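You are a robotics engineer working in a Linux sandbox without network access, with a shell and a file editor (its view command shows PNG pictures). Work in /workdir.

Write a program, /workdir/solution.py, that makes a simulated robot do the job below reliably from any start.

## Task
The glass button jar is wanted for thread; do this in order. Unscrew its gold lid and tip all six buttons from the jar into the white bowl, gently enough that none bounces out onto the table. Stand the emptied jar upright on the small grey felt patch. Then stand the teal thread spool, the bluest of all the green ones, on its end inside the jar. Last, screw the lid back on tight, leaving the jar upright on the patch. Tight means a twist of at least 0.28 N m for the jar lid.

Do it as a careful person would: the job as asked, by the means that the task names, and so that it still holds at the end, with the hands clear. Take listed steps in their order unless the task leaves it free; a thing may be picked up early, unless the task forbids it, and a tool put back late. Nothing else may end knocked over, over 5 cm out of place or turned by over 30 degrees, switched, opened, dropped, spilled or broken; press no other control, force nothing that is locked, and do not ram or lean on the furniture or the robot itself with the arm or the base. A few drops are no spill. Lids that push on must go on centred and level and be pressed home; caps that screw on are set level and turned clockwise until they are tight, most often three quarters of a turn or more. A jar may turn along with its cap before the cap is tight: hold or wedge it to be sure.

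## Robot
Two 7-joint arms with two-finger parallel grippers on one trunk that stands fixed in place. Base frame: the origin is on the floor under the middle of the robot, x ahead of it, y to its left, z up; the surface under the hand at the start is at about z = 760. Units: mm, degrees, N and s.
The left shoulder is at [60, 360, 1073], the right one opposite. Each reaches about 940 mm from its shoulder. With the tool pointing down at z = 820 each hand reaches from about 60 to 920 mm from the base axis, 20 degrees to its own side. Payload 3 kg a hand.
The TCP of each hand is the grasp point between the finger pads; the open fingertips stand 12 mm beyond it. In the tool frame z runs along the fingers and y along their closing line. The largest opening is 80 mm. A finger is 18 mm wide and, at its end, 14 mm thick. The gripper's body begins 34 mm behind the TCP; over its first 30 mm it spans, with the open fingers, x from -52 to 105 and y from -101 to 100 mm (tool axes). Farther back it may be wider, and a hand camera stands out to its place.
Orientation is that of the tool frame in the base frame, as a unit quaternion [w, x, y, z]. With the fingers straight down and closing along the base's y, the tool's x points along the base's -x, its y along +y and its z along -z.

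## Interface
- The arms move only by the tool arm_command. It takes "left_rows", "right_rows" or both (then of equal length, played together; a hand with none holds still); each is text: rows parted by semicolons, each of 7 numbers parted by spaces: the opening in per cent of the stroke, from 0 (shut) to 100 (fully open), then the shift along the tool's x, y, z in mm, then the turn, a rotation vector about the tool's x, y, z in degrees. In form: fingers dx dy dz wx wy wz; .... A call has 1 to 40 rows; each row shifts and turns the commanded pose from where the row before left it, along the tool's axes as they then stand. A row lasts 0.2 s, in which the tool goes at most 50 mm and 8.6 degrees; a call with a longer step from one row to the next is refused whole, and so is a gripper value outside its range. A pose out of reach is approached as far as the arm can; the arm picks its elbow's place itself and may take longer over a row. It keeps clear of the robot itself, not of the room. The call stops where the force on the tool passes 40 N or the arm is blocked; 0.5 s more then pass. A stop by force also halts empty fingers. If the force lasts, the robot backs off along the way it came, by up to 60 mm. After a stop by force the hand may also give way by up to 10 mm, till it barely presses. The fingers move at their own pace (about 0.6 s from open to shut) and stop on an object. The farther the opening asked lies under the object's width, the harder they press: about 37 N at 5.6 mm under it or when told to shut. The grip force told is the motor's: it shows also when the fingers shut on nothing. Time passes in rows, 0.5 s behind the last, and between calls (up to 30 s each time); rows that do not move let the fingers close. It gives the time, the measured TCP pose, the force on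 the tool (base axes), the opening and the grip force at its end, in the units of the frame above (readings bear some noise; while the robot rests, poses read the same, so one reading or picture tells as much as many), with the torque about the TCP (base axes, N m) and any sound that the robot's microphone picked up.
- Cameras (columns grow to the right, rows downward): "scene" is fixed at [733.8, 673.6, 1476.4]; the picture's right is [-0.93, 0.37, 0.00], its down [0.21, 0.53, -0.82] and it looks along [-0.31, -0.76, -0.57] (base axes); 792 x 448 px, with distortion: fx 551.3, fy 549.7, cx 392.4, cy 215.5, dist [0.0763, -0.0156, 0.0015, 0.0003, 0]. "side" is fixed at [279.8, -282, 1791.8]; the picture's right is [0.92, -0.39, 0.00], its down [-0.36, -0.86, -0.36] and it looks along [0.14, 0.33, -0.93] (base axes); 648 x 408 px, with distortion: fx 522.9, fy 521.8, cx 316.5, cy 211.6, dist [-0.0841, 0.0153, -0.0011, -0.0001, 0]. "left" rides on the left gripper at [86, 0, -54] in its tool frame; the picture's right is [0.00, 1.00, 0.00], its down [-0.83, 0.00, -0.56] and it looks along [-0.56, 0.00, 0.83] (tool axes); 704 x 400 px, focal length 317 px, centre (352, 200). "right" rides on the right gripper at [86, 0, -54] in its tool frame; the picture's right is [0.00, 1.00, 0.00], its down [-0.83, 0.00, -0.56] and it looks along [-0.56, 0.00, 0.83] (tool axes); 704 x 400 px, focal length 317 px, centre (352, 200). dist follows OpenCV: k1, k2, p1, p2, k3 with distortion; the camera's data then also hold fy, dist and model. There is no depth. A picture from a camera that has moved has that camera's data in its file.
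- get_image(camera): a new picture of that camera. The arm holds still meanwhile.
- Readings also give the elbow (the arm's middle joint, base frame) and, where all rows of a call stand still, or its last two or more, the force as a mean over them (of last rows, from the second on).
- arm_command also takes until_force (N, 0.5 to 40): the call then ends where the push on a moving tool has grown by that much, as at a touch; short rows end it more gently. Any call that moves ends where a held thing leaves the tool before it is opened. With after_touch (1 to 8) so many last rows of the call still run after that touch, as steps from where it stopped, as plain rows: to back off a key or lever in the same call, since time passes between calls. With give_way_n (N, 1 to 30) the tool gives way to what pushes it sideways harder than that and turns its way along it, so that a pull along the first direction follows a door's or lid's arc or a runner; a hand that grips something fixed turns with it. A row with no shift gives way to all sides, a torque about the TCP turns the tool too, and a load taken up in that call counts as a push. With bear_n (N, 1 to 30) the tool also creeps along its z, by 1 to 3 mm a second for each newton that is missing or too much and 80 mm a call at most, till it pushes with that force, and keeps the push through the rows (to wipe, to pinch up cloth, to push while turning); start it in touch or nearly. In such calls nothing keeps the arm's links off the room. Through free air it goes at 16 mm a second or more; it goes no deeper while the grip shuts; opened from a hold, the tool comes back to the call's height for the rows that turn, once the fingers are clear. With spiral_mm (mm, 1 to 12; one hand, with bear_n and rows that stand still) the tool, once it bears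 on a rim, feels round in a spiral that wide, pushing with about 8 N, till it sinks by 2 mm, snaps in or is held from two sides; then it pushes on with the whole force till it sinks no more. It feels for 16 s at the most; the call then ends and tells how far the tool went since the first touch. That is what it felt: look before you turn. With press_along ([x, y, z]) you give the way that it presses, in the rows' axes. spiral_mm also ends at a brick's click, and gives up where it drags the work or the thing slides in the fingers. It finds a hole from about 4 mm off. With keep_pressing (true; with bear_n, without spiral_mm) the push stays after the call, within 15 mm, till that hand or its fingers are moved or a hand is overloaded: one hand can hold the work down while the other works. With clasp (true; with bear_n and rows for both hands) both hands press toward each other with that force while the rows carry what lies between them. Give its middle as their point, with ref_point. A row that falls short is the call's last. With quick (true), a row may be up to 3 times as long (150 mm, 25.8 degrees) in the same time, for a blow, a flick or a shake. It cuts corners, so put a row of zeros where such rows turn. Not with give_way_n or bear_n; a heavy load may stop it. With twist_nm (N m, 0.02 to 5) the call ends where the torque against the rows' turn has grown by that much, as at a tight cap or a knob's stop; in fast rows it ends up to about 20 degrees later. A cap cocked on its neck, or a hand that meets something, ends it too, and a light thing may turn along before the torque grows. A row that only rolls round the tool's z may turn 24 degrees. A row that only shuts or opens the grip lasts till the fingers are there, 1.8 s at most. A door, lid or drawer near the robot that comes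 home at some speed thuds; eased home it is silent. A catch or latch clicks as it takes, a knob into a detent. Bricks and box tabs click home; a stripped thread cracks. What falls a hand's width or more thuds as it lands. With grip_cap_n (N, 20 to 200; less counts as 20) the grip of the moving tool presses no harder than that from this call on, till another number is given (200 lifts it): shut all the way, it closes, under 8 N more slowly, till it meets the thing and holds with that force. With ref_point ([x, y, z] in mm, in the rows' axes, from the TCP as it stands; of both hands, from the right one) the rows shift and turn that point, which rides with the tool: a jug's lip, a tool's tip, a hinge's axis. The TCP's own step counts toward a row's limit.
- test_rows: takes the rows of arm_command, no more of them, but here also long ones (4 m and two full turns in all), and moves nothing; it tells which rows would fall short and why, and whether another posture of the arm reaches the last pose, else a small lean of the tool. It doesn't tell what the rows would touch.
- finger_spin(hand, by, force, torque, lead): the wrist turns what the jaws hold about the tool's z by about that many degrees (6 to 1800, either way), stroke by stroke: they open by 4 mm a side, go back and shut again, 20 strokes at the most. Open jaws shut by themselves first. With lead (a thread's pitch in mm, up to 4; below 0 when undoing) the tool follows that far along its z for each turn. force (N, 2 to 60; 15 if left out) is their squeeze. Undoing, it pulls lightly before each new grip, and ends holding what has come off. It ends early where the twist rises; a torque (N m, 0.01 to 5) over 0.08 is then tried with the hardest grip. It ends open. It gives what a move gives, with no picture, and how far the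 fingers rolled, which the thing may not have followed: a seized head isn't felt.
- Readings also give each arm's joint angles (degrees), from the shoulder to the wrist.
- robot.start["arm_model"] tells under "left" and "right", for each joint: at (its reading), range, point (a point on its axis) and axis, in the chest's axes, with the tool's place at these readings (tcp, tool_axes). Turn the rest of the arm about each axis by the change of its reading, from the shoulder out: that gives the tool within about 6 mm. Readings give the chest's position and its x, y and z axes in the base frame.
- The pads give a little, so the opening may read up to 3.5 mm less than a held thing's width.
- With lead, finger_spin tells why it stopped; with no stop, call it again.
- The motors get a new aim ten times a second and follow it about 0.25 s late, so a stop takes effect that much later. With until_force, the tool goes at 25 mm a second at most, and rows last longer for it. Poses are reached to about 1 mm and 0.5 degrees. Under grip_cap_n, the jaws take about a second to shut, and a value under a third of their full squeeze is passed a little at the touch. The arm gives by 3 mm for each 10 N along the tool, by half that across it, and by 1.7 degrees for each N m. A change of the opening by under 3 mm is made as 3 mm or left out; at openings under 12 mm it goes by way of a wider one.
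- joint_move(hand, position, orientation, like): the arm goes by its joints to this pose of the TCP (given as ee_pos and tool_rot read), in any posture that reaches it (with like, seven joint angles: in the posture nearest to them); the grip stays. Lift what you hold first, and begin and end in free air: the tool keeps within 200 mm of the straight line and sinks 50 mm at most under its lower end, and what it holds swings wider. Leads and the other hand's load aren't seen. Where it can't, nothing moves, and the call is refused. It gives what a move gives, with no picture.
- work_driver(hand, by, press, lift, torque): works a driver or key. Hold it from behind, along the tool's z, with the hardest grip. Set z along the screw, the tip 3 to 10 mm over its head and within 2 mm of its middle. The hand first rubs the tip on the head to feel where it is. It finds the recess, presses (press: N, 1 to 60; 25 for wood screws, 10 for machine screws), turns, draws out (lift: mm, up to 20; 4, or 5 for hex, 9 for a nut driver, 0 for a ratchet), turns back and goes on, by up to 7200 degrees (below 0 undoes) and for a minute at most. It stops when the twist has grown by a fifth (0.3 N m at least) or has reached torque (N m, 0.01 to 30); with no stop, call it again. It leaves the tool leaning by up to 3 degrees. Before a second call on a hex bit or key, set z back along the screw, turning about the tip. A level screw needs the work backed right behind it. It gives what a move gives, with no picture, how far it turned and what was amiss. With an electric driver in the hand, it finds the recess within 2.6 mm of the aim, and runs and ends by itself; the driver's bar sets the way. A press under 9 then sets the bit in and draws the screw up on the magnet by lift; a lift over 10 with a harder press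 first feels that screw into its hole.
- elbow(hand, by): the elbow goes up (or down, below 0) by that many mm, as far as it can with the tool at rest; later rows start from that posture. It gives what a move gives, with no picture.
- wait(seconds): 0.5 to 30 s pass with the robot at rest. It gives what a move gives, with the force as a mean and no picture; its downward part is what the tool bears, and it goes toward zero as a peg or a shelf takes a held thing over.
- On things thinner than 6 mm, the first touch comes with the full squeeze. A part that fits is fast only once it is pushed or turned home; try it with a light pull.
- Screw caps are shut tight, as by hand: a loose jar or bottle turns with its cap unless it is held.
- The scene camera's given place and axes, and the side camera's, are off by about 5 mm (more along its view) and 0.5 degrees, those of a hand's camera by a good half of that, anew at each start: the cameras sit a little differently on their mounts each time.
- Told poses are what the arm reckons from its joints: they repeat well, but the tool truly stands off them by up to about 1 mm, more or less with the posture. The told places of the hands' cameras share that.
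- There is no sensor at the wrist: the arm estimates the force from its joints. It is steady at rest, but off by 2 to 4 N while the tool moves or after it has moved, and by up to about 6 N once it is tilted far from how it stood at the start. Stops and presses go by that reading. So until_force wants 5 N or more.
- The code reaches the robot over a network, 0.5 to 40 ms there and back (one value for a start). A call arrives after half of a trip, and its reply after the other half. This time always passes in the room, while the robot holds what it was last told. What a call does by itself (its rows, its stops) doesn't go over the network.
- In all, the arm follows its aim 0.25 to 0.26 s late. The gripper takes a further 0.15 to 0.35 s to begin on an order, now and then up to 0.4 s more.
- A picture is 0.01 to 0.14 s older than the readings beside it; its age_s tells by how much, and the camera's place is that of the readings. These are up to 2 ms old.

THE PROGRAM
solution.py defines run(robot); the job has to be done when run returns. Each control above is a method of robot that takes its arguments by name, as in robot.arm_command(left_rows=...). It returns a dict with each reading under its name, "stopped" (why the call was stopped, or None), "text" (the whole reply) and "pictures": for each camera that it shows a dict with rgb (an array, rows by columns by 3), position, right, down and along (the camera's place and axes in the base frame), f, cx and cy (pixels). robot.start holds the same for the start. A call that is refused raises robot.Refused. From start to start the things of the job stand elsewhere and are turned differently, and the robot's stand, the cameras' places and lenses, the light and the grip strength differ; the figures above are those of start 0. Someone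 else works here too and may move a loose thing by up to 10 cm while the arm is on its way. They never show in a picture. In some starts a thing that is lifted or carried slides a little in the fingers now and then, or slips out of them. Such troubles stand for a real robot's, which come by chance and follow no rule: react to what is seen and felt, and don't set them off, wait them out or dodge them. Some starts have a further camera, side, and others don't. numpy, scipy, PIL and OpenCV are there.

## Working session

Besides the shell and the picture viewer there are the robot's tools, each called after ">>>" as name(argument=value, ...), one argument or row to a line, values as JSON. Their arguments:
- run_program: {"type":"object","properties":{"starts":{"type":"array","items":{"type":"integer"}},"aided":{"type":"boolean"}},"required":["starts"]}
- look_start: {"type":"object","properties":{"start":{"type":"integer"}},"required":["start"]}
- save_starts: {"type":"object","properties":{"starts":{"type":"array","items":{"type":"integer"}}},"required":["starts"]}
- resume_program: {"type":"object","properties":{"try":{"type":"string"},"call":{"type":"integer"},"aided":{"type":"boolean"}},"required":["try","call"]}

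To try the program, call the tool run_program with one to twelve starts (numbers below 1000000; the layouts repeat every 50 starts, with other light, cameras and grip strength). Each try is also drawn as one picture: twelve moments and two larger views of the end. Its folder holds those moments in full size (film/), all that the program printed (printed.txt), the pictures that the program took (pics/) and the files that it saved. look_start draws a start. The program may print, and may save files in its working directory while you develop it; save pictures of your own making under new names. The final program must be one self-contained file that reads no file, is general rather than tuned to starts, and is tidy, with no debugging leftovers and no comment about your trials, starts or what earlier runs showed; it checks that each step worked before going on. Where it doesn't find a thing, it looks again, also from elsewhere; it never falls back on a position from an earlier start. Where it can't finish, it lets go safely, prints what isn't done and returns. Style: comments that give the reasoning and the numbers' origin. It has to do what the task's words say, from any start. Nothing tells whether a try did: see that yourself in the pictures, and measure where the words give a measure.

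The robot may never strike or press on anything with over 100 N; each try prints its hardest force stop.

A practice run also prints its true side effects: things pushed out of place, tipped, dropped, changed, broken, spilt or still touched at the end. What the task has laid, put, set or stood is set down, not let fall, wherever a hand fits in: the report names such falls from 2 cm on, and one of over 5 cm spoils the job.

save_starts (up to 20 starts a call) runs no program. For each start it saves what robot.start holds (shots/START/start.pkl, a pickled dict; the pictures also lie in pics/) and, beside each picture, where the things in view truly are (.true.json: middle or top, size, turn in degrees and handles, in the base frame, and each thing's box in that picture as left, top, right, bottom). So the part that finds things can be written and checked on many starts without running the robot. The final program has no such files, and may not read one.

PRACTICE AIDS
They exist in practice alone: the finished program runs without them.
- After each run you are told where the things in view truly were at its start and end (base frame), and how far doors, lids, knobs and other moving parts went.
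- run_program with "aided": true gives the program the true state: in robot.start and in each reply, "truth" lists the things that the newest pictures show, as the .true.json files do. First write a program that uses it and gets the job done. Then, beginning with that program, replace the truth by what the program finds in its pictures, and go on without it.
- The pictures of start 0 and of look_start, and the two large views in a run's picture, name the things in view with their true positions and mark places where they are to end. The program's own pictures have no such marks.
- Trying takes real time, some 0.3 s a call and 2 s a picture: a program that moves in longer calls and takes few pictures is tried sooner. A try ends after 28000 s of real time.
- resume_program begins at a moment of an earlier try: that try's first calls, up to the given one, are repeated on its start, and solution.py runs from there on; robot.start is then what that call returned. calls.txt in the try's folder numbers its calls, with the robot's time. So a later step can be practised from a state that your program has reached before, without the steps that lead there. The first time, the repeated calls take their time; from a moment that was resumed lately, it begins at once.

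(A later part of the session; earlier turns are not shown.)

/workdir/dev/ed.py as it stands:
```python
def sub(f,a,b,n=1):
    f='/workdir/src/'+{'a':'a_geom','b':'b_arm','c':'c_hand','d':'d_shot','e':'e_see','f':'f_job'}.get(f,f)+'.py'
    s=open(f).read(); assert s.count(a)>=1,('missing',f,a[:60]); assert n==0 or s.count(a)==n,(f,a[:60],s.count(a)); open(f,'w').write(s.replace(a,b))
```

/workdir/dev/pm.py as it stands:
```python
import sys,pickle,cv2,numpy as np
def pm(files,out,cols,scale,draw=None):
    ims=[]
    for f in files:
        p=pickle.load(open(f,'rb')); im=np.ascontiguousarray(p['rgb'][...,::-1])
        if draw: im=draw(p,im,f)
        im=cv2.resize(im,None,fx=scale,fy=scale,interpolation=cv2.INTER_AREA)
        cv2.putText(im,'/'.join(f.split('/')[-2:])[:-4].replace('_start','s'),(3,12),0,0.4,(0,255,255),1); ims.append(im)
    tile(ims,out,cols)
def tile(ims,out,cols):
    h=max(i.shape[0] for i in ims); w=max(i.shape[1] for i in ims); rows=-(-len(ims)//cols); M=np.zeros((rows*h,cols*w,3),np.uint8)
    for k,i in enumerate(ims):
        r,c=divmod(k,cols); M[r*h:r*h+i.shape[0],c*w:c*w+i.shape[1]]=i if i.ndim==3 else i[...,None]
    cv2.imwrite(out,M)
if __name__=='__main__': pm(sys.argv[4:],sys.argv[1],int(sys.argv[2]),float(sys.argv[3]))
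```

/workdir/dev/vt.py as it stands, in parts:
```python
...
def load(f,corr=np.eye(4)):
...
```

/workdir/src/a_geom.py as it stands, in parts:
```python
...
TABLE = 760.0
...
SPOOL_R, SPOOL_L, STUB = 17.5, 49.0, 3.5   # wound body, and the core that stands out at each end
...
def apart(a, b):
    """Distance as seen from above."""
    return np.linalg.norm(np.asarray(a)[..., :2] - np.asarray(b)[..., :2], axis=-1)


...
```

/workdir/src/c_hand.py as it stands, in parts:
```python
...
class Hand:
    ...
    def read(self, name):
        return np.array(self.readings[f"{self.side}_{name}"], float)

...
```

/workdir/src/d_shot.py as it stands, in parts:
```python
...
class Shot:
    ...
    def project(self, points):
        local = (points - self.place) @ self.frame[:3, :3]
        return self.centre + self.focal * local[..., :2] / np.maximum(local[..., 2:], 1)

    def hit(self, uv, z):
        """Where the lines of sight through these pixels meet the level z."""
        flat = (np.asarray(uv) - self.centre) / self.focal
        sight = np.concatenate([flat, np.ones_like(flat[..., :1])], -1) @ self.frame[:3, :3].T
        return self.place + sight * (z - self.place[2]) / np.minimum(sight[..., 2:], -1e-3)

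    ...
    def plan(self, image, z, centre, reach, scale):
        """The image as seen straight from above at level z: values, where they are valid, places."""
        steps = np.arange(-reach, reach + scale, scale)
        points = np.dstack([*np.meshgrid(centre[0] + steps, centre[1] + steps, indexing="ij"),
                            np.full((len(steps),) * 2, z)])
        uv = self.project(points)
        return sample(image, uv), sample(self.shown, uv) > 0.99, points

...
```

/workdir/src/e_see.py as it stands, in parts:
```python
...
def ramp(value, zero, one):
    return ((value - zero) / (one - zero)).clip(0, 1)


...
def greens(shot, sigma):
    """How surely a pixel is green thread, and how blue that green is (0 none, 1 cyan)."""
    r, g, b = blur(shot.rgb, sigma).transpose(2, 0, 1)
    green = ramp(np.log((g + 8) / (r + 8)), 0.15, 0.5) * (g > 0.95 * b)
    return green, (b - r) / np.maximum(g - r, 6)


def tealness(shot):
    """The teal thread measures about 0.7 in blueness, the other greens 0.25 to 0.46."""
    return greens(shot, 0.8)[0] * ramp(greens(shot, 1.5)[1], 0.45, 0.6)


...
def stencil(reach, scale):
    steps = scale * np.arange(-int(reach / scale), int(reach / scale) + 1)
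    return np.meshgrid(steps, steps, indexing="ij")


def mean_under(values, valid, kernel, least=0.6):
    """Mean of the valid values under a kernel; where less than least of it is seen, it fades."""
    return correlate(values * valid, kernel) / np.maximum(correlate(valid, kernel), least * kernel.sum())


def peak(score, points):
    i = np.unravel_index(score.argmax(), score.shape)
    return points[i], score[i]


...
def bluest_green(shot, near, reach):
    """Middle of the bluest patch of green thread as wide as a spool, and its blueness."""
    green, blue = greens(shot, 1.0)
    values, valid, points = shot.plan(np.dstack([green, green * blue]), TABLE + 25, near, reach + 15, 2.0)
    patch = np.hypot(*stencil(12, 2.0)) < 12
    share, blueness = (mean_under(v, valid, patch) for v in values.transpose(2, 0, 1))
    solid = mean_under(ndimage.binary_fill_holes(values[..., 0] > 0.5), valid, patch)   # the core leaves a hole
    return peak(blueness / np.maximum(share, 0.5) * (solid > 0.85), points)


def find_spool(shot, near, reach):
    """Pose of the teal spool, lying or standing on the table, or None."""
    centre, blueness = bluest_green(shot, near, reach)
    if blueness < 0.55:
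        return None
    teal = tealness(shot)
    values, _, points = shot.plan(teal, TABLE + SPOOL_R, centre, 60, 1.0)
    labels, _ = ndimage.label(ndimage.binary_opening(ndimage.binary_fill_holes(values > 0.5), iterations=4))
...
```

View /workdir/runs/040_start68/film.png

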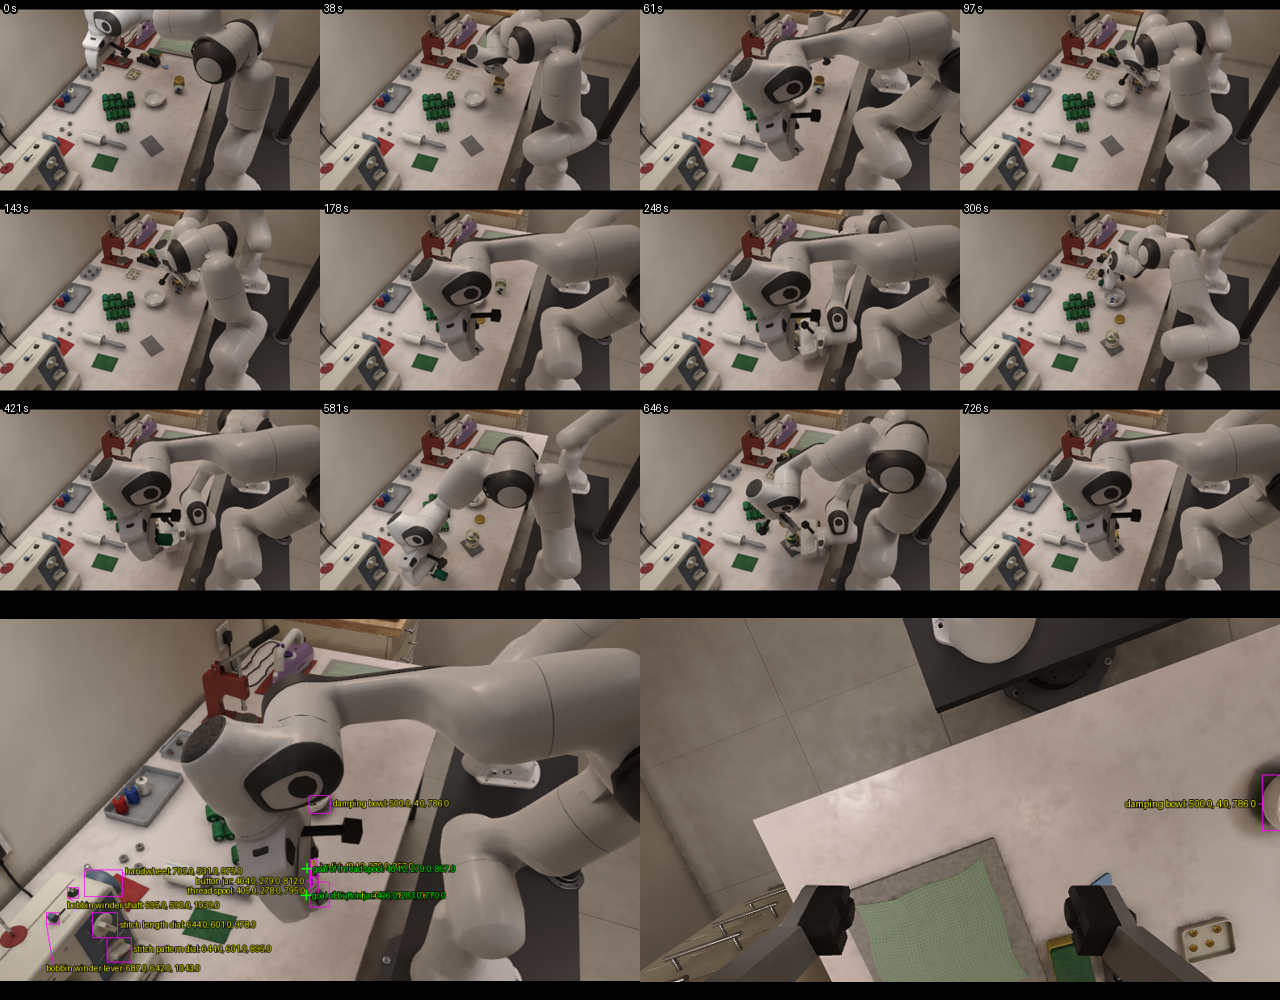

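```bash
cd /workdir; ./lg 040_start68 238 285 | cut -c1-200; ./lg 040_start68 389 406 | cut -c1-200 | head -30
```

```text
 238 336.8 left.fingers 0 opening 34.8 
 240 338.6 shot 240_pick_spool_left.pkl
 240 338.6 see_spool_in_hand .
 240 338.6 <pick_spool -> True 
 246 348.8 line_up
 249 353.1 shot 249_line_up_left.pkl
 250 353.1 shot 250_line_up_right.pkl
 250 353.1 find_ring 763 [402.2 281. 763.] 30 [6] -> T[402.3 280.7 762.4]  
 250 353.1 find_ring 763 [402.2 281. 763.] 30 [6] -> T[402.8 280.8 763.]  
 250 353.1 see_spool_in_hand . .
 252 354.2 shot 252_line_up_left.pkl
 253 354.2 shot 253_line_up_right.pkl
 253 354.2 find_ring 763 [402.3 280.7 763.] 30 [6] -> T[402.7 280.7 762.3]  
 253 354.2 find_ring 763 [402.3 280.7 763.] 30 [6] -> T[402.7 280.8 763.1]  
 253 354.2 see_spool_in_hand . .
 255 355.2 shot 255_line_up_left.pkl
 256 355.2 shot 256_line_up_right.pkl
 256 355.2 find_ring 763 [402.7 280.7 763.] 30 [6] -> T[401.7 280.7 762.1]  
 256 355.2 find_ring 763 [402.7 280.7 763.] 30 [6] -> T[402.7 280.8 763.1]  
 256 355.2 see_spool_in_hand . .
 258 356.1 shot 258_line_up_left.pkl
 259 356.1 shot 259_line_up_right.pkl
 259 356.1 find_ring 763 [401.7 280.7 763.] 30 [6] -> T[402.7 280.7 762.4]  
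 259 356.1 find_ring 763 [401.7 280.7 763.] 30 [6] -> T[402.6 280.8 763.1]  
 259 356.1 see_spool_in_hand . .
 261 357.1 shot 261_line_up_left.pkl
 262 357.1 shot 262_line_up_right.pkl
 262 357.1 find_ring 763 [402.7 280.7 763.] 30 [6] -> T[402. 280.7 762.3]  
 262 357.1 find_ring 763 [402.7 280.7 763.] 30 [6] -> T[402.7 280.8 763.]  
 262 357.1 see_spool_in_hand . .
 262 357.1 !! see_spool_in_hand the spool slipped
 262 357.1 !! line_up the spool slipped
 262 357.1 !! insert_spool the spool slipped
 262 357.1 !! spool_to_jar the spool slipped
 262 357.1 let_go 
 262 357.1 free_worker 
 263 358.7 put_aside left [8]
 263 358.7 !! put_aside the left arm cannot get there
 263 358.7 !! free_worker the left arm cannot get there
 263 358.7 free_worker 
 264 360.2 put_aside left [8]
 264 360.2 !! put_aside the left arm cannot get there
 264 360.2 !! free_worker the left arm cannot get there
 264 360.2 free_worker 
 265 361.8 put_aside left [8]
 265 361.8 !! put_aside the left arm cannot get there
 265 361.8 !! free_worker the left arm cannot get there
 265 361.8 free_holder 
 271 373.1 spool_to_jar 
 271 373.1 jar_to_felt 
 271 373.1 see_felt 
 273 375.9 shot 273_see_felt_left.pkl
 273 375.9 find_felt [405.8 283.2 760.] 110 [402. 280.7 763.] T[405.8 283.2 763.]  -> (None,0.37) 
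 275 378.6 shot 275_see_felt_left.pkl
 275 378.6 find_felt [405.8 283.2 760.] 110 [402. 280.7 763.] T[405.8 283.2 763.]  -> (T[405.8 283.2 763.] ,0.50) 
 275 378.6 <see_felt [405.8 283.2 763.] err [-2.2 3.2] 
 275 378.6 see_jar 
 277 379.9 shot 277_see_jar_left.pkl
 277 379.9 find_lid 864 [402. 280.7 861.] 110 [6] 
 277 379.9 find_ring 763 [402. 280.7 861.] 110 [6] -> T[402.3 281.1 763.1]  
 277 379.9 <see_jar [402.3 281.1 763.] err [-1.7 1.1] 
 277 379.9 spool_in_jar 
 277 379.9 see_jar 
 279 380.8 shot 279_see_jar_left.pkl
 279 380.8 find_lid 864 [402.3 281.1 861.] 110 [6] 
 279 380.8 find_ring 763 [402.3 281.1 861.] 110 [6] -> T[402.2 281.1 763.1]  
 279 380.8 <see_jar [402.2 281.1 763.] err [-1.8 1.1] 
 281 381.9 shot 281_spool_in_jar_left.pkl
 281 381.9 <spool_in_jar -> 17.50 
 281 381.9 keep_spool_upright 
 281 381.9 spool_in_jar 
 281 381.9 see_jar 
 283 382.8 shot 283_see_jar_left.pkl
 283 382.8 find_lid 864 [402.2 281.1 861.] 110 [6] 
 283 382.8 find_ring 763 [402.2 281.1 861.] 110 [6] -> T[402.1 280.8 762.9]  
 283 382.8 <see_jar [402.1 280.8 763.] err [-1.9 0.8] 
 285 383.8 shot 285_spool_in_jar_left.pkl
 285 383.8 <spool_in_jar -> 17.50 
 285 383.8 rock_jar 
 285 383.8 plan_hold ()
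 285 383.8 see_jar 
 389 550.1 !! keep_spool_upright the spool leans in the jar
 389 550.1 !! spool_to_jar the spool leans in the jar
 389 550.1 let_go 
 389 550.1 free_worker 
 390 551.4 put_aside left [8]
 392 555.2 set_down left T[449.6 497.9 790.3] z[-40 7 -91]
 394 559.4 STOP arm_command stopped in row 10 (left hand): the force on the tool changed by as much as was asked; the commanded pose now lies on the r
 394 559.4 left.feel T[449.6 497.9 775.3] z[-40 7 -91] -> True T[450. 498.2 794.3] z[-40 7 -91] 
 395 560.3 left.fingers 60 opening 60.7 
 397 562.5 free_holder 
 398 564.4 spool_to_jar 
 398 564.4 jar_to_felt 
 398 564.4 see_felt 
 400 566.4 shot 400_see_felt_left.pkl
 400 566.4 find_felt [405.8 283.2 760.] 110 [404.4 282.5 763.] T[405.8 283.2 763.]  -> (T[403.8 283.2 763.] ,0.76) 
 400 566.4 <see_felt [403.8 283.2 763.] err [-1.2 1.2] 
 400 566.4 see_jar 
 402 567.7 shot 402_see_jar_left.pkl
 402 567.7 find_lid 864 [404.4 282.5 861.] 110 [6] 
 402 567.7 find_ring 763 [404.4 282.5 861.] 110 [6] -> T[402.3 280.4 762.7]  
 402 567.7 <see_jar [402.3 280.4 763.] err [-1.7 1.4] 
 402 567.7 spool_in_jar 
 402 567.7 see_jar 
 404 568.6 shot 404_see_jar_left.pkl
 404 568.6 find_lid 864 [402.3 280.4 861.] 110 [6] 
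 404 568.6 find_ring 763 [402.3 280.4 861.] 110 [6] -> T[403. 280.7 763.]  
 404 568.6 <see_jar [403. 280.7 763.] err [-1. 1.7] 
 406 570.2 shot 406_spool_in_jar_left.pkl
 406 570.2 insert_spool 
 406 570.2 pick_spool 
```

```bash
cd /workdir; R=runs/040_start68; python3 dev/pm.py /tmp/a.png 2 0.8 $R/240_*.pkl $R/249_*.pkl $R/250_*.pkl $R/261_*.pkl $R/262_*.pkl $R/281_*.pkl; sed -n '238,266p' $R/poses.txt | cut -c1-230; cat dev/vt.py
```

```text
337 arm_c L [300.2,499.6,1149.6] o34.4 F[1.6,1.0,0.6] M[-0.12,0.3,-0.06] q[-15,-35,-10,137,-7,102,-2] R [398.0,274.2,815.9] o79.9 F[1.8,2.7,-1.2] M[0.13,-0.01,-0.11] q[65,48,5,105,-136,64,-22]
338 arm_c L [300.3,499.6,1149.6] o34.4 F[1.6,1.0,0.5] M[-0.12,0.3,-0.06] q[-15,-35,-10,137,-7,102,-2] R [397.9,274.3,816.1] o79.9 F[1.7,2.9,-1.1] M[0.09,-0.06,-0.1] q[65,48,5,104,-136,63,-23]
339 arm_c L [300.3,499.6,1149.6] o34.4 F[1.6,1.0,0.5] M[-0.13,0.31,-0.05] q[-15,-35,-10,137,-7,102,-2] R [397.9,274.4,816.2] o61.4 F[1.7,2.8,-1.3] M[0.12,-0.07,-0.08] q[65,48,5,104,-136,63,-23]
340 arm_c L [300.2,499.6,1149.6] o34.4 F[1.6,0.9,0.6] M[-0.13,0.29,-0.06] q[-15,-35,-10,137,-7,102,-2] R [398.2,274.2,838.7] o61.4 F[3.2,3.0,-2.0] M[0.08,0.02,-0.12] q[65,44,5,106,-135,62,-24]
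343 arm_c L [300.3,499.6,1149.6] o34.4 F[1.7,0.9,0.5] M[-0.1,0.34,-0.07] q[-15,-35,-10,137,-7,102,-2] R [398.0,283.5,841.7] o61.4 F[1.0,3.2,-1.3] M[0.0,-0.03,-0.37] q[66,49,9,89,-82,63,-133]
344 arm_c L [300.3,499.6,1149.6] o34.4 F[2.5,0.9,1.1] M[-0.11,0.31,-0.1] q[-15,-35,-10,137,-7,102,-2] R [398.7,275.9,838.8] o61.4 F[2.9,3.3,-2.3] M[0.12,0.05,-0.11] q[66,45,4,106,-134,62,-24]
346 arm_c L [300.3,499.5,1149.6] o34.4 F[2.5,0.9,1.1] M[-0.1,0.3,-0.1] q[-15,-35,-10,137,-7,102,-2] R [397.1,275.2,835.0] o61.4 F[3.4,3.5,-1.0] M[0.14,0.14,-0.16] q[66,45,4,106,-134,64,-24]
347 arm_c L [300.3,499.6,1149.6] o34.4 F[2.8,0.9,0.4] M[-0.08,0.36,-0.09] q[-15,-35,-10,137,-7,102,-2] R [397.8,275.5,820.8] o61.4 F[3.4,3.7,-0.1] M[0.05,0.08,-0.13] q[66,47,4,104,-135,64,-23]
348 arm_c L [300.3,499.6,1149.6] o34.4 F[2.8,1.0,0.5] M[-0.08,0.35,-0.1] q[-15,-35,-10,137,-7,102,-2] R [397.8,275.5,820.8] o79.9 F[3.3,3.4,0.2] M[0.0,0.09,-0.12] q[66,48,4,104,-135,64,-23]
349 arm_c L [300.3,499.6,1149.6] o34.4 F[2.8,1.0,0.5] M[-0.09,0.36,-0.08] q[-15,-35,-10,137,-7,102,-2] R [397.8,275.5,820.9] o79.9 F[3.4,3.4,0.2] M[0.02,0.1,-0.12] q[66,47,4,104,-135,64,-23]
351 arm_c L [300.3,499.6,1149.6] o34.4 F[2.8,1.0,0.5] M[-0.09,0.36,-0.11] q[-15,-35,-10,137,-7,102,-2] R [332.4,237.6,880.6] o79.9 F[4.1,3.3,-0.4] M[0.1,0.11,-0.14] q[70,33,7,121,-130,68,-24]
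352 joint L [300.4,499.5,1149.6] o34.4 F[1.5,0.8,1.4] M[-0.07,0.29,-0.17] q[-15,-35,-10,137,-7,102,-2] R [590.5,-145.3,1043.0] o79.9 F[1.8,2.9,3.5] M[0.22,0.19,-0.34] q[34,10,7,126,-87,79,-20]
353 joint L [300.5,499.3,1149.6] o34.4 F[1.7,0.9,1.7] M[-0.06,0.17,-0.1] q[-15,-35,-10,137,-7,102,-2] R [463.7,-463.6,1110.1] o79.9 F[1.0,-1.9,2.1] M[0.45,0.09,-0.07] q[0,-12,6,132,-44,90,-15]
354 joint L [300.5,499.6,1149.6] o34.4 F[2.2,0.9,2.5] M[-0.11,0.21,-0.23] q[-15,-35,-10,137,-7,102,-2] R [300.4,-499.9,1150.0] o79.9 F[0.2,-1.0,-1.0] M[0.21,0.12,0.11] q[-34,-34,5,137,-1,102,-10]
355 joint L [435.1,279.1,954.7] o34.4 F[1.8,-0.8,0.7] M[-0.04,0.33,-0.09] q[13,-12,-2,149,2,54,10] R [300.2,-500.0,1150.1] o79.9 F[0.0,-0.8,-1.3] M[0.25,0.15,0.2] q[-34,-34,5,137,-2,102,-10]
357 joint L [430.1,325.5,973.6] o34.4 F[3.3,0.2,0.1] M[-0.02,0.31,-0.17] q[4,-14,-8,148,22,62,43] R [300.3,-499.8,1150.1] o79.9 F[-0.3,-0.4,-1.5] M[0.19,0.2,0.12] q[-34,-34,5,137,-2,102,-10]
359 joint L [430.3,325.9,943.5] o34.4 F[3.0,0.2,1.0] M[-0.06,0.24,-0.12] q[0,-10,-3,150,25,58,40] R [299.9,-499.9,1150.1] o79.9 F[0.0,-0.5,-1.3] M[0.13,0.25,0.18] q[-34,-34,5,137,-2,102,-10]
361 joint L [300.6,500.1,1150.3] o34.4 F[2.3,-0.5,0.3] M[0.08,0.25,-0.17] q[-15,-35,-10,137,-7,102,-2] R [300.2,-499.8,1150.1] o79.9 F[-0.4,-0.6,-1.5] M[0.16,0.16,0.18] q[-34,-34,5,137,-2,102,-10]
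362 arm_c L [300.7,500.1,1150.2] o34.4 F[2.4,-0.6,0.3] M[0.08,0.27,-0.16] q[-15,-35,-10,137,-7,102,-2] R [300.0,-500.1,1150.1] o79.9 F[-0.4,-0.6,-1.4] M[0.16,0.16,0.18] q[-34,-34,5,137,-2,102,-10]
363 joint L [300.8,499.9,1150.2] o34.4 F[1.8,0.0,1.1] M[0.16,0.24,-0.17] q[-15,-35,-10,137,-7,102,-2] R [465.2,-462.9,1109.0] o79.9 F[-1.4,-2.3,2.6] M[0.41,-0.08,0.14] q[-1,-12,7,132,-44,90,-15]
364 joint L [300.6,499.9,1150.2] o34.4 F[0.3,-0.1,1.2] M[-0.08,0.06,-0.1] q[-15,-35,-10,137,-7,102,-2] R [590.4,-142.9,1039.9] o79.9 F[0.1,1.4,3.2] M[0.33,0.09,-0.13] q[30,11,11,126,-87,80,-19]
365 joint L [300.7,500.1,1150.0] o34.4 F[1.0,0.9,2.2] M[-0.05,0.11,-0.07] q[-15,-35,-10,137,-7,102,-2] R [331.6,237.7,877.0] o79.9 F[2.9,3.0,0.5] M[0.07,0.07,-0.12] q[68,33,8,120,-130,67,-23]
368 arm_c L [300.6,500.2,1150.0] o34.4 F[1.8,0.4,2.0] M[-0.04,0.17,-0.23] q[-15,-35,-10,137,-7,102,-2] R [331.7,238.0,815.2] o79.9 F[2.6,4.1,0.7] M[0.11,0.17,-0.2] q[69,42,8,116,-132,70,-19]
370 arm_c L [300.6,500.1,1150.0] o34.4 F[2.1,1.2,1.7] M[-0.12,0.26,-0.13] q[-15,-35,-10,137,-7,102,-2] R [361.7,255.4,816.0] o79.9 F[2.5,2.9,-0.9] M[0.19,0.03,-0.13] q[67,44,7,111,-134,67,-21]
372 arm_c L [300.5,500.1,1150.0] o34.4 F[2.0,1.3,1.7] M[-0.13,0.26,-0.14] q[-15,-35,-10,137,-7,102,-2] R [396.6,275.5,816.4] o79.9 F[3.5,2.7,0.3] M[-0.04,0.01,-0.09] q[65,48,6,104,-135,63,-23]
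373 arm_c L [300.6,500.1,1150.0] o34.4 F[2.0,1.3,1.7] M[-0.14,0.27,-0.14] q[-15,-35,-10,137,-7,102,-2] R [395.8,275.3,815.2] o79.9 F[3.7,3.3,0.1] M[-0.05,0.04,-0.05] q[65,48,6,104,-135,64,-23]
374 arm_c L [300.6,500.1,1150.0] o34.4 F[2.0,1.4,1.6] M[-0.14,0.25,-0.14] q[-15,-35,-10,137,-7,102,-2] R [396.1,274.8,815.1] o61.4 F[3.8,2.3,-0.5] M[0.04,0.09,-0.06] q[65,48,6,105,-136,64,-22]
375 arm_c L [300.7,500.2,1149.9] o34.4 F[2.1,1.4,1.6] M[-0.15,0.28,-0.12] q[-15,-35,-10,137,-7,102,-2] R [395.9,274.4,837.2] o61.4 F[2.5,3.3,-2.6] M[0.13,-0.03,-0.19] q[65,45,6,106,-135,63,-23]
378 arm_c L [300.6,500.1,1150.1] o34.4 F[2.1,0.8,1.6] M[-0.09,0.23,-0.04] q[-15,-35,-10,137,-7,102,-2] R [396.0,283.0,844.0] o61.4 F[0.9,3.1,-1.2] M[-0.01,0.08,-0.24] q[66,48,9,89,-82,63,-133]
import sys,glob,pickle,re,os
sys.path.insert(0,'/workdir/dev')
exec(''.join(open(f).read() for f in sorted(glob.glob('/workdir/src/[a-e]_*.py'))))
from pm import tile
np.set_printoptions(precision=2,suppress=True,linewidth=170)
_g={}
def load(f,corr=np.eye(4)):
    p=pickle.load(open(f,'rb')); d=os.path.dirname(f); side=f[:-4].split('_')[-1]
    if 'gains' in p: g=p['gains']; corr=p['corr']
    else:
        if (d,side) not in _g: _g[d,side]=table_tint(pickle.load(open(glob.glob(f'{d}/*survey_{side}.pkl')[0],'rb')))
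        g=_g[d,side]
    s=Shot(p,corr,g); s.hide_gripper(p['tcp'],p.get('opening',80),p.get('margin',4)); s.p=p; s.f=f
    s.name='/'.join(f.split('/')[-2:])[:-4].replace('_start','s')
    s.T={}
    for t in p['truth'] or []:
        if t['name']=='thread spool' and t['size'][0]!=35 or t['name']=='felt patch' and t['size'][:2]!=[73,103]: continue
        s.T[t['name']]=dict(t,c=np.array(t['centre'],float))
    return s
def files(pat,runs='01[67]*'): return sorted(glob.glob(f'/workdir/runs/{runs}/{pat}.pkl'))
def bgr(s): return np.ascontiguousarray(s.rgb[...,::-1].clip(0,255).astype(np.uint8))
def lab(im,t): cv2.putText(im,t,(3,12),0,0.4,(0,255,255),1); return im
```

View /tmp/a.png

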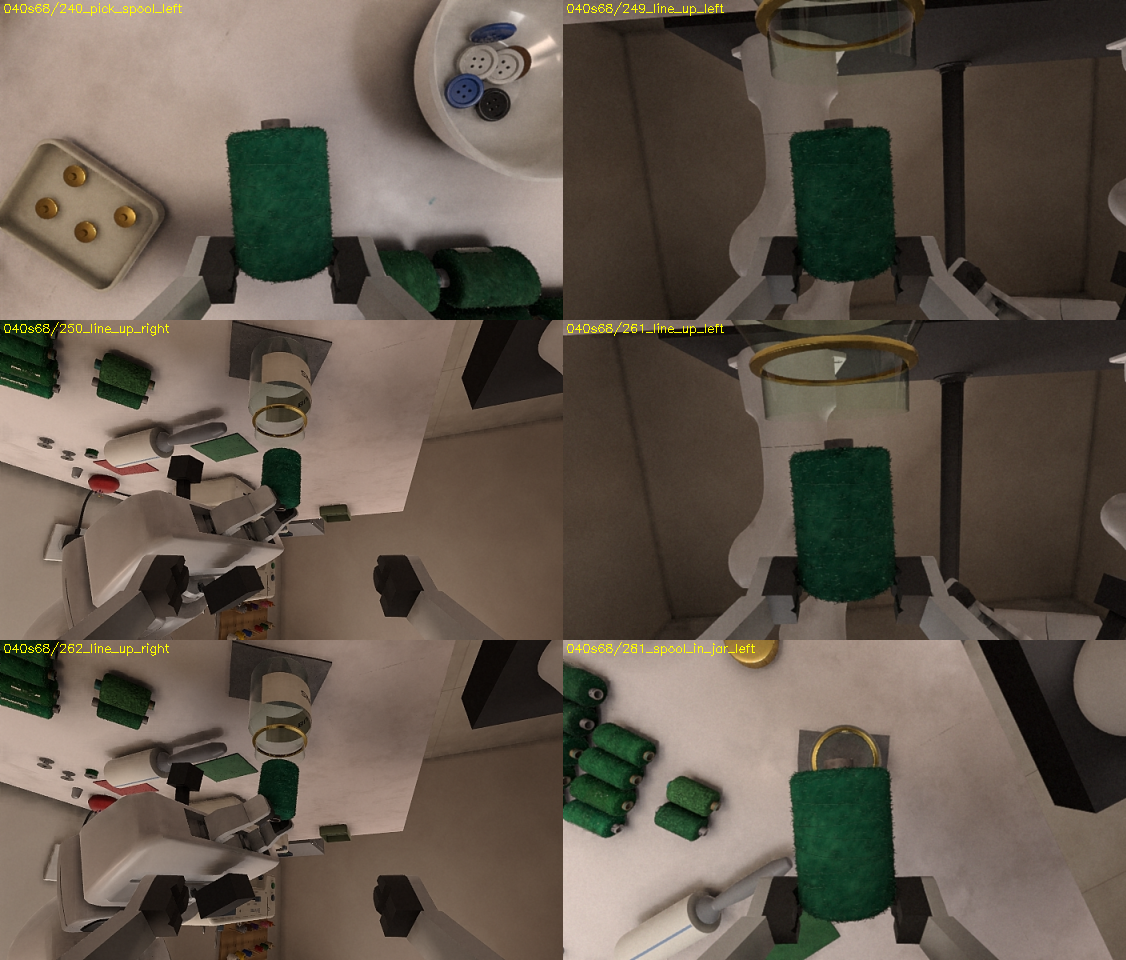

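```bash
cd /workdir; cat > /tmp/t.py <<'EOF'
exec(open('/workdir/dev/vt.py').read())
import collections
for d in sorted(glob.glob('runs/039*')+glob.glob('runs/040*')):
    out=[]
    for pat in ('*see_spool_left','*pick_spool_left','*line_up_left','*line_up_right'):
        fs=sorted(glob.glob(f'{d}/{pat}.pkl'))
        if not fs: out.append('-'); continue
        s=load(fs[-1] if pat[1]=='p' else fs[0])
        if 'thread spool' not in s.T: out.append('?'); continue
        g,b=greens(s,1.5)
        uv=s.project(s.T['thread spool']['c']); 
        dist=np.linalg.norm(s.T['thread spool']['c']-s.place); r=317*13/dist
        yy,xx=np.indices(g.shape); m=(np.hypot(xx-uv[0],yy-uv[1])<r)&(g>0.5)
        out.append('%.2f/%.2f g%3d'%(np.percentile(b[m],10),np.median(b[m]),np.median(s.rgb[...,1][m])) if m.any() else 'x')
    print(d[5:],*out,sep='   ')
EOF
python3 /tmp/t.py
```

```text
039_start10   0.62/0.64 g 90   0.59/0.61 g 76   0.51/0.54 g 36   0.52/0.55 g 38
039_start15   0.64/0.69 g129   0.58/0.60 g 90   0.54/0.56 g 62   0.55/0.58 g 42
039_start2   0.68/0.72 g109   0.63/0.65 g 99   0.59/0.60 g 49   0.54/0.60 g 34
039_start20   0.59/0.60 g 83   0.58/0.59 g 90   0.53/0.55 g 49   0.47/0.53 g 29
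039_start25   0.64/0.65 g 97   0.60/0.61 g 79   0.56/0.58 g 43   0.58/0.60 g 49
039_start3   0.62/0.65 g 71   0.63/0.65 g104   0.59/0.62 g 53   0.56/0.60 g 28
039_start30   0.58/0.60 g 70   0.56/0.57 g 60   0.54/0.56 g 56   0.62/0.63 g 81
039_start35   0.66/0.67 g 74   0.65/0.66 g 94   0.58/0.60 g 46   0.58/0.60 g 44
039_start4   0.66/0.67 g 73   0.67/0.68 g112   0.60/0.61 g 62   0.59/0.61 g 54
039_start5   0.68/0.70 g 88   0.63/0.64 g 85   0.58/0.61 g 46   0.57/0.60 g 47
040_start53   0.63/0.65 g 57   0.63/0.65 g 90   0.58/0.61 g 41   0.59/0.60 g 40
040_start56   0.62/0.64 g 68   0.61/0.62 g 92   0.57/0.59 g 46   0.56/0.58 g 35
040_start57   0.61/0.65 g 63   0.59/0.61 g 79   0.57/0.59 g 50   0.50/0.56 g 31
040_start58   0.64/0.65 g 99   0.61/0.62 g 87   0.58/0.60 g 55   0.54/0.58 g 36
040_start59   0.71/0.74 g113   0.70/0.72 g102   0.61/0.64 g 55   0.57/0.60 g 41
040_start61   0.63/0.65 g 95   0.66/0.70 g108   0.57/0.59 g 43   0.55/0.57 g 32
040_start62   0.65/0.66 g 86   0.62/0.64 g 76   0.53/0.57 g 31   0.57/0.59 g 44
040_start64   0.58/0.60 g 74   0.55/0.57 g 78   0.52/0.55 g 63   0.46/0.53 g 37
040_start67   0.66/0.68 g131   0.62/0.64 g112   0.56/0.58 g 56   0.52/0.57 g 53
040_start68   0.54/0.56 g 72   0.64/0.66 g 49   0.56/0.59 g 38   0.50/0.55 g 31
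040_start69   0.61/0.63 g 53   0.61/0.63 g 79   0.58/0.60 g 39   0.55/0.58 g 30
040_start75   0.65/0.66 g 95   0.62/0.63 g 76   0.57/0.59 g 38   0.58/0.60 g 41
```

```bash
cd /workdir; cat > /tmp/t.py <<'EOF'
exec(open('/workdir/dev/vt.py').read())
def two(shot,near,reach):
    green, blue = greens(shot, 1.0)
    values, valid, points = shot.plan(np.dstack([green, green * blue]), TABLE + 25, near, reach + 15, 2.0)
    patch = np.hypot(*stencil(12, 2.0)) < 12
    share, blueness = (mean_under(v, valid, patch) for v in values.transpose(2, 0, 1))
    solid = mean_under(ndimage.binary_fill_holes(values[..., 0] > 0.5), valid, patch)
    sc=blueness / np.maximum(share, 0.5) * (solid > 0.85)
    c=shot.T['thread spool']['c'] if 'thread spool' in shot.T else np.array([9e3,0,0])
    on=apart(points,c)<38
    p,v=peak(sc*~on,points)
    return (sc*on).max(),v,p
for d in sorted(glob.glob('runs/037*')+glob.glob('runs/039*')+glob.glob('runs/040*')):
    out=[]
    fs=sorted(glob.glob(f'{d}/*survey_*.pkl'))[0:8:2]+sorted(glob.glob(f'{d}/*see_spool_left.pkl'))[:1]
    for f in fs:
        s=load(f); a,b,p=two(s,s.hit(s.centre,TABLE),600 if 'survey' in f else 130)
        out.append('%.2f/%.2f'%(a,b))
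    print(d[5:],*out,sep='   ')
EOF
python3 /tmp/t.py
```

```text
037_start1   0.67/0.50   0.00/0.47   0.69/0.52   0.67/0.47   0.69/0.45
037_start13   0.68/0.48   0.00/0.51   0.68/0.48   0.67/0.59   0.69/0.47
037_start16   0.68/0.51   0.00/0.47   0.68/0.51   0.67/0.48   0.70/0.47
037_start24   0.61/0.48   0.00/0.50   0.65/0.49   0.66/0.50   0.62/0.49
037_start32   0.70/0.63   0.00/0.48   0.70/0.50   0.69/0.49   0.68/0.52
037_start34   0.00/0.60   0.00/0.44   0.70/0.57   0.00/0.54   0.70/0.53
037_start38   0.65/0.47   0.64/0.47   0.65/0.49   0.64/0.51   0.66/0.41
037_start39   0.66/0.41   0.00/0.39   0.65/0.41   0.64/0.37   0.60/0.44
039_start10   0.62/0.45   0.00/0.45   0.63/0.46   0.62/0.44   0.64/0.42
039_start15   0.66/0.46   0.00/0.37   0.66/0.44   0.67/0.42   0.70/0.47
039_start2   0.72/0.58   0.00/0.51   0.72/0.54   0.72/0.51   0.73/0.47
039_start20   0.62/0.44   0.00/0.43   0.63/0.45   0.63/0.43   0.61/0.36
039_start25   0.65/0.47   0.00/0.46   0.64/0.48   0.65/0.47   0.66/0.41
039_start3   0.67/0.52   0.00/0.48   0.68/0.53   0.66/0.49   0.66/0.52
039_start30   0.67/0.47   0.00/0.42   0.66/0.46   0.73/0.50   0.61/0.47
039_start35   0.69/0.54   0.00/0.49   0.69/0.56   0.68/0.49   0.67/0.50
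039_start4   0.72/0.56   0.00/0.53   0.74/0.56   0.73/0.53   0.68/0.44
039_start5   0.71/0.52   0.00/0.51   0.71/0.53   0.71/0.50   0.71/0.45
040_start53   0.67/0.62   0.00/0.52   0.68/0.54   0.68/0.52   0.66/0.50
040_start56   0.66/0.50   0.00/0.49   0.67/0.50   0.67/0.49   0.66/0.50
040_start57   0.65/0.50   0.00/0.49   0.67/0.51   0.69/0.50   0.65/0.49
040_start58   0.65/0.56   0.00/0.48   0.66/0.51   0.66/0.48   0.67/0.48
040_start59   0.75/0.58   0.00/0.53   0.75/0.60   0.73/0.53   0.75/0.53
040_start61   0.67/0.47   0.30/0.47   0.66/0.48   0.66/0.47   0.65/0.46
040_start62   0.66/0.50   0.00/0.48   0.66/0.50   0.67/0.48   0.67/0.48
040_start64   0.65/0.41   0.00/0.38   0.65/0.43   0.66/0.38   0.61/0.37
040_start67   0.68/0.48   0.00/0.46   0.69/0.53   0.68/0.46   0.69/0.47
040_start68   0.63/0.47   0.00/0.45   0.64/0.49   0.62/0.45   0.58/0.37
040_start69   0.68/0.52   0.00/0.50   0.68/0.52   0.67/0.49   0.65/0.51
040_start75   0.65/0.49   0.00/0.47   0.66/0.50   0.66/0.49   0.67/0.45
```

```bash
cd /workdir
cat > /tmp/e.py <<'EOF'
exec(open('dev/ed.py').read())
sub('e', '''def tealness(shot):
    """The teal thread measures about 0.7 in blueness, the other greens 0.25 to 0.46."""
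    return greens(shot, 0.8)[0] * ramp(greens(shot, 1.5)[1], 0.45, 0.6)
''', '''def tealness(shot, divide):
    """How surely a pixel is green thread with a blueness over divide."""
    return greens(shot, 0.8)[0] * ramp(greens(shot, 1.5)[1], divide - 0.1, divide + 0.05)
''')
sub('e', '''    """Middle of the bluest patch of green thread as wide as a spool, and its blueness."""''',
 '''    """The bluest patch of green thread as wide as a spool: its middle, its blueness, and the next one's."""''')
sub('e', '''    return peak(blueness / np.maximum(share, 0.5) * (solid > 0.85), points)


def find_spool(shot, near, reach):
    """Pose of the teal spool, lying or standing on the table, or None."""
    centre, blueness = bluest_green(shot, near, reach)
    if blueness < 0.55:
        return None
    teal = tealness(shot)
''', '''    score = blueness / np.maximum(share, 0.5) * (solid > 0.85)
    centre, best = peak(score, points)
    return centre, best, score[apart(points, centre) > SPOOL_L].max()


def teal_among_greens(views):
    """Place of the bluest green spool, and the blueness that divides it from the other greens.

    The light's colour shifts them all, so the divide is set halfway between the bluest and the
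    next, and 0.03 lower for the arm's shadow. Gives None if no spool stands out.
    """
    finds = [bluest_green(shot, middle, 650) for shot, middle in views]
    place, best, _ = max(finds, key=lambda find: find[1])
    halfway = [(first + second) / 2 for p, first, second in finds if apart(p, place) < SPOOL_L and first > second > 0]
    return (place, np.median(halfway) - 0.03) if halfway and best > 0.5 else (None, 0.55)


def find_spool(shot, near, reach, divide):
    """Pose of the teal spool, lying or standing on the table, or None."""
    centre, blueness, _ = bluest_green(shot, near, reach)
    if blueness < divide:
        return None
    teal = tealness(shot, divide)
''')
EOF
python3 /tmp/e.py
cat > /tmp/t.py <<'EOF'
exec(open('/workdir/dev/vt.py').read())
for d in sorted(glob.glob('runs/037*')+glob.glob('runs/039*')+glob.glob('runs/040*')):
    S=[load(f) for f in sorted(glob.glob(f'{d}/*survey_*.pkl'))[0:12:2]]
    c=next(s.T['thread spool']['c'] for s in S if 'thread spool' in s.T)
    V=[(s,s.hit(s.centre,TABLE)) for s in S]
    F=[bluest_green(s,m,650) for s,m in V]
    p,dv=teal_among_greens(V)
    s=load(sorted(glob.glob(f'{d}/*see_spool_left.pkl'))[0]); n=bluest_green(s,c,110)
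    print(d[5:],*['%s%.2f/%.2f'%('*' if apart(f[0],c)<40 else ' ',f[1],f[2]) for f in F],'err %.0f div %.2f near %.2f/%.2f'%(apart(p,c),dv,n[1],n[2]))
EOF
python3 /tmp/t.py
```

```text
037_start1 *0.67/0.50  0.47/0.42 *0.69/0.52 *0.67/0.47 *0.68/0.54 *0.67/0.44 err 10 div 0.56 near 0.69/0.45
037_start13 *0.68/0.48  0.51/0.49 *0.68/0.48 *0.67/0.59 *0.67/0.47 *0.67/0.46 err 14 div 0.55 near 0.69/0.51
037_start16 *0.68/0.51  0.47/0.43 *0.68/0.51 *0.67/0.48 *0.69/0.54 *0.67/0.45 err 15 div 0.56 near 0.70/0.46
037_start24 *0.61/0.48  0.50/0.39 *0.65/0.49 *0.66/0.50 *0.64/0.54 *0.67/0.48 err 6 div 0.54 near 0.62/0.49
037_start32 *0.70/0.63  0.48/0.43 *0.70/0.50 *0.69/0.49 *0.70/0.54 *0.69/0.46 err 9 div 0.57 near 0.68/0.52
037_start34  0.60/0.56  0.44/0.22 *0.70/0.57  0.54/0.52 *0.70/0.59 *0.71/0.54 err 13 div 0.61 near 0.70/0.53
037_start38 *0.65/0.47 *0.64/0.47 *0.65/0.49 *0.64/0.51 *0.65/0.47 *0.63/0.43 err 14 div 0.53 near 0.66/0.41
037_start39 *0.66/0.41  0.39/0.39 *0.65/0.41 *0.64/0.37 *0.64/0.47 *0.64/0.37 err 12 div 0.50 near 0.60/0.44
039_start10 *0.62/0.45  0.45/0.43 *0.63/0.46 *0.62/0.44 *0.62/0.44 *0.62/0.43 err 11 div 0.50 near 0.64/0.42
039_start15 *0.66/0.46  0.37/0.33 *0.66/0.44 *0.67/0.42 *0.66/0.43 *0.67/0.41 err 18 div 0.52 near 0.70/0.47
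039_start2 *0.72/0.58  0.51/0.46 *0.72/0.54 *0.72/0.51 *0.71/0.57 *0.72/0.50 err 14 div 0.60 near 0.73/0.47
039_start20 *0.62/0.44  0.43/0.37 *0.63/0.45 *0.63/0.43 *0.61/0.43 *0.62/0.41 err 16 div 0.50 near 0.61/0.36
039_start25 *0.65/0.47  0.46/0.42 *0.64/0.48 *0.65/0.47 *0.63/0.47 *0.65/0.45 err 15 div 0.53 near 0.66/0.41
039_start3 *0.67/0.52  0.48/0.44 *0.68/0.53 *0.66/0.49 *0.67/0.54 *0.67/0.46 err 9 div 0.57 near 0.66/0.51
039_start30 *0.67/0.46  0.42/0.42 *0.66/0.46 *0.73/0.50 *0.65/0.46 *0.72/0.49 err 18 div 0.53 near 0.61/0.47
039_start35 *0.69/0.54  0.49/0.45 *0.69/0.56 *0.68/0.49 *0.69/0.60 *0.68/0.48 err 10 div 0.58 near 0.67/0.50
039_start4 *0.72/0.56  0.53/0.53 *0.74/0.56 *0.73/0.53 *0.73/0.56 *0.72/0.52 err 12 div 0.61 near 0.68/0.45
039_start5 *0.71/0.52  0.51/0.42 *0.71/0.53 *0.71/0.50 *0.70/0.56 *0.71/0.50 err 9 div 0.59 near 0.72/0.46
040_start53 *0.67/0.62  0.52/0.46 *0.68/0.54 *0.68/0.52 *0.67/0.56 *0.68/0.50 err 9 div 0.58 near 0.66/0.50
040_start56 *0.66/0.50  0.49/0.47 *0.67/0.50 *0.67/0.49 *0.68/0.50 *0.66/0.46 err 11 div 0.55 near 0.66/0.50
040_start57 *0.65/0.50  0.49/0.48 *0.67/0.51 *0.69/0.50 *0.68/0.49 *0.68/0.47 err 21 div 0.55 near 0.65/0.49
040_start58 *0.65/0.56  0.48/0.45 *0.66/0.51 *0.66/0.48 *0.65/0.51 *0.66/0.46 err 13 div 0.55 near 0.66/0.48
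040_start59 *0.75/0.58  0.53/0.50 *0.75/0.60 *0.73/0.53 *0.76/0.62 *0.73/0.52 err 9 div 0.63 near 0.75/0.54
040_start61 *0.67/0.47  0.47/0.45 *0.66/0.48 *0.66/0.47 *0.66/0.48 *0.66/0.47 err 15 div 0.54 near 0.65/0.46
040_start62 *0.66/0.50  0.48/0.43 *0.66/0.50 *0.67/0.48 *0.66/0.52 *0.66/0.47 err 10 div 0.55 near 0.67/0.48
040_start64 *0.65/0.41  0.38/0.38 *0.65/0.43 *0.66/0.38 *0.65/0.44 *0.64/0.38 err 13 div 0.50 near 0.61/0.36
040_start67 *0.68/0.48  0.46/0.44 *0.69/0.53 *0.68/0.46 *0.67/0.51 *0.67/0.43 err 12 div 0.55 near 0.69/0.47
040_start68 *0.63/0.47  0.45/0.39 *0.64/0.49 *0.62/0.45 *0.63/0.52 *0.62/0.43 err 13 div 0.52 near 0.58/0.37
040_start69 *0.68/0.52  0.50/0.41 *0.68/0.52 *0.67/0.49 *0.67/0.54 *0.66/0.47 err 14 div 0.57 near 0.65/0.51
040_start75 *0.65/0.49  0.47/0.44 *0.66/0.50 *0.66/0.49 *0.65/0.52 *0.65/0.48 err 17 div 0.55 near 0.67/0.45
```

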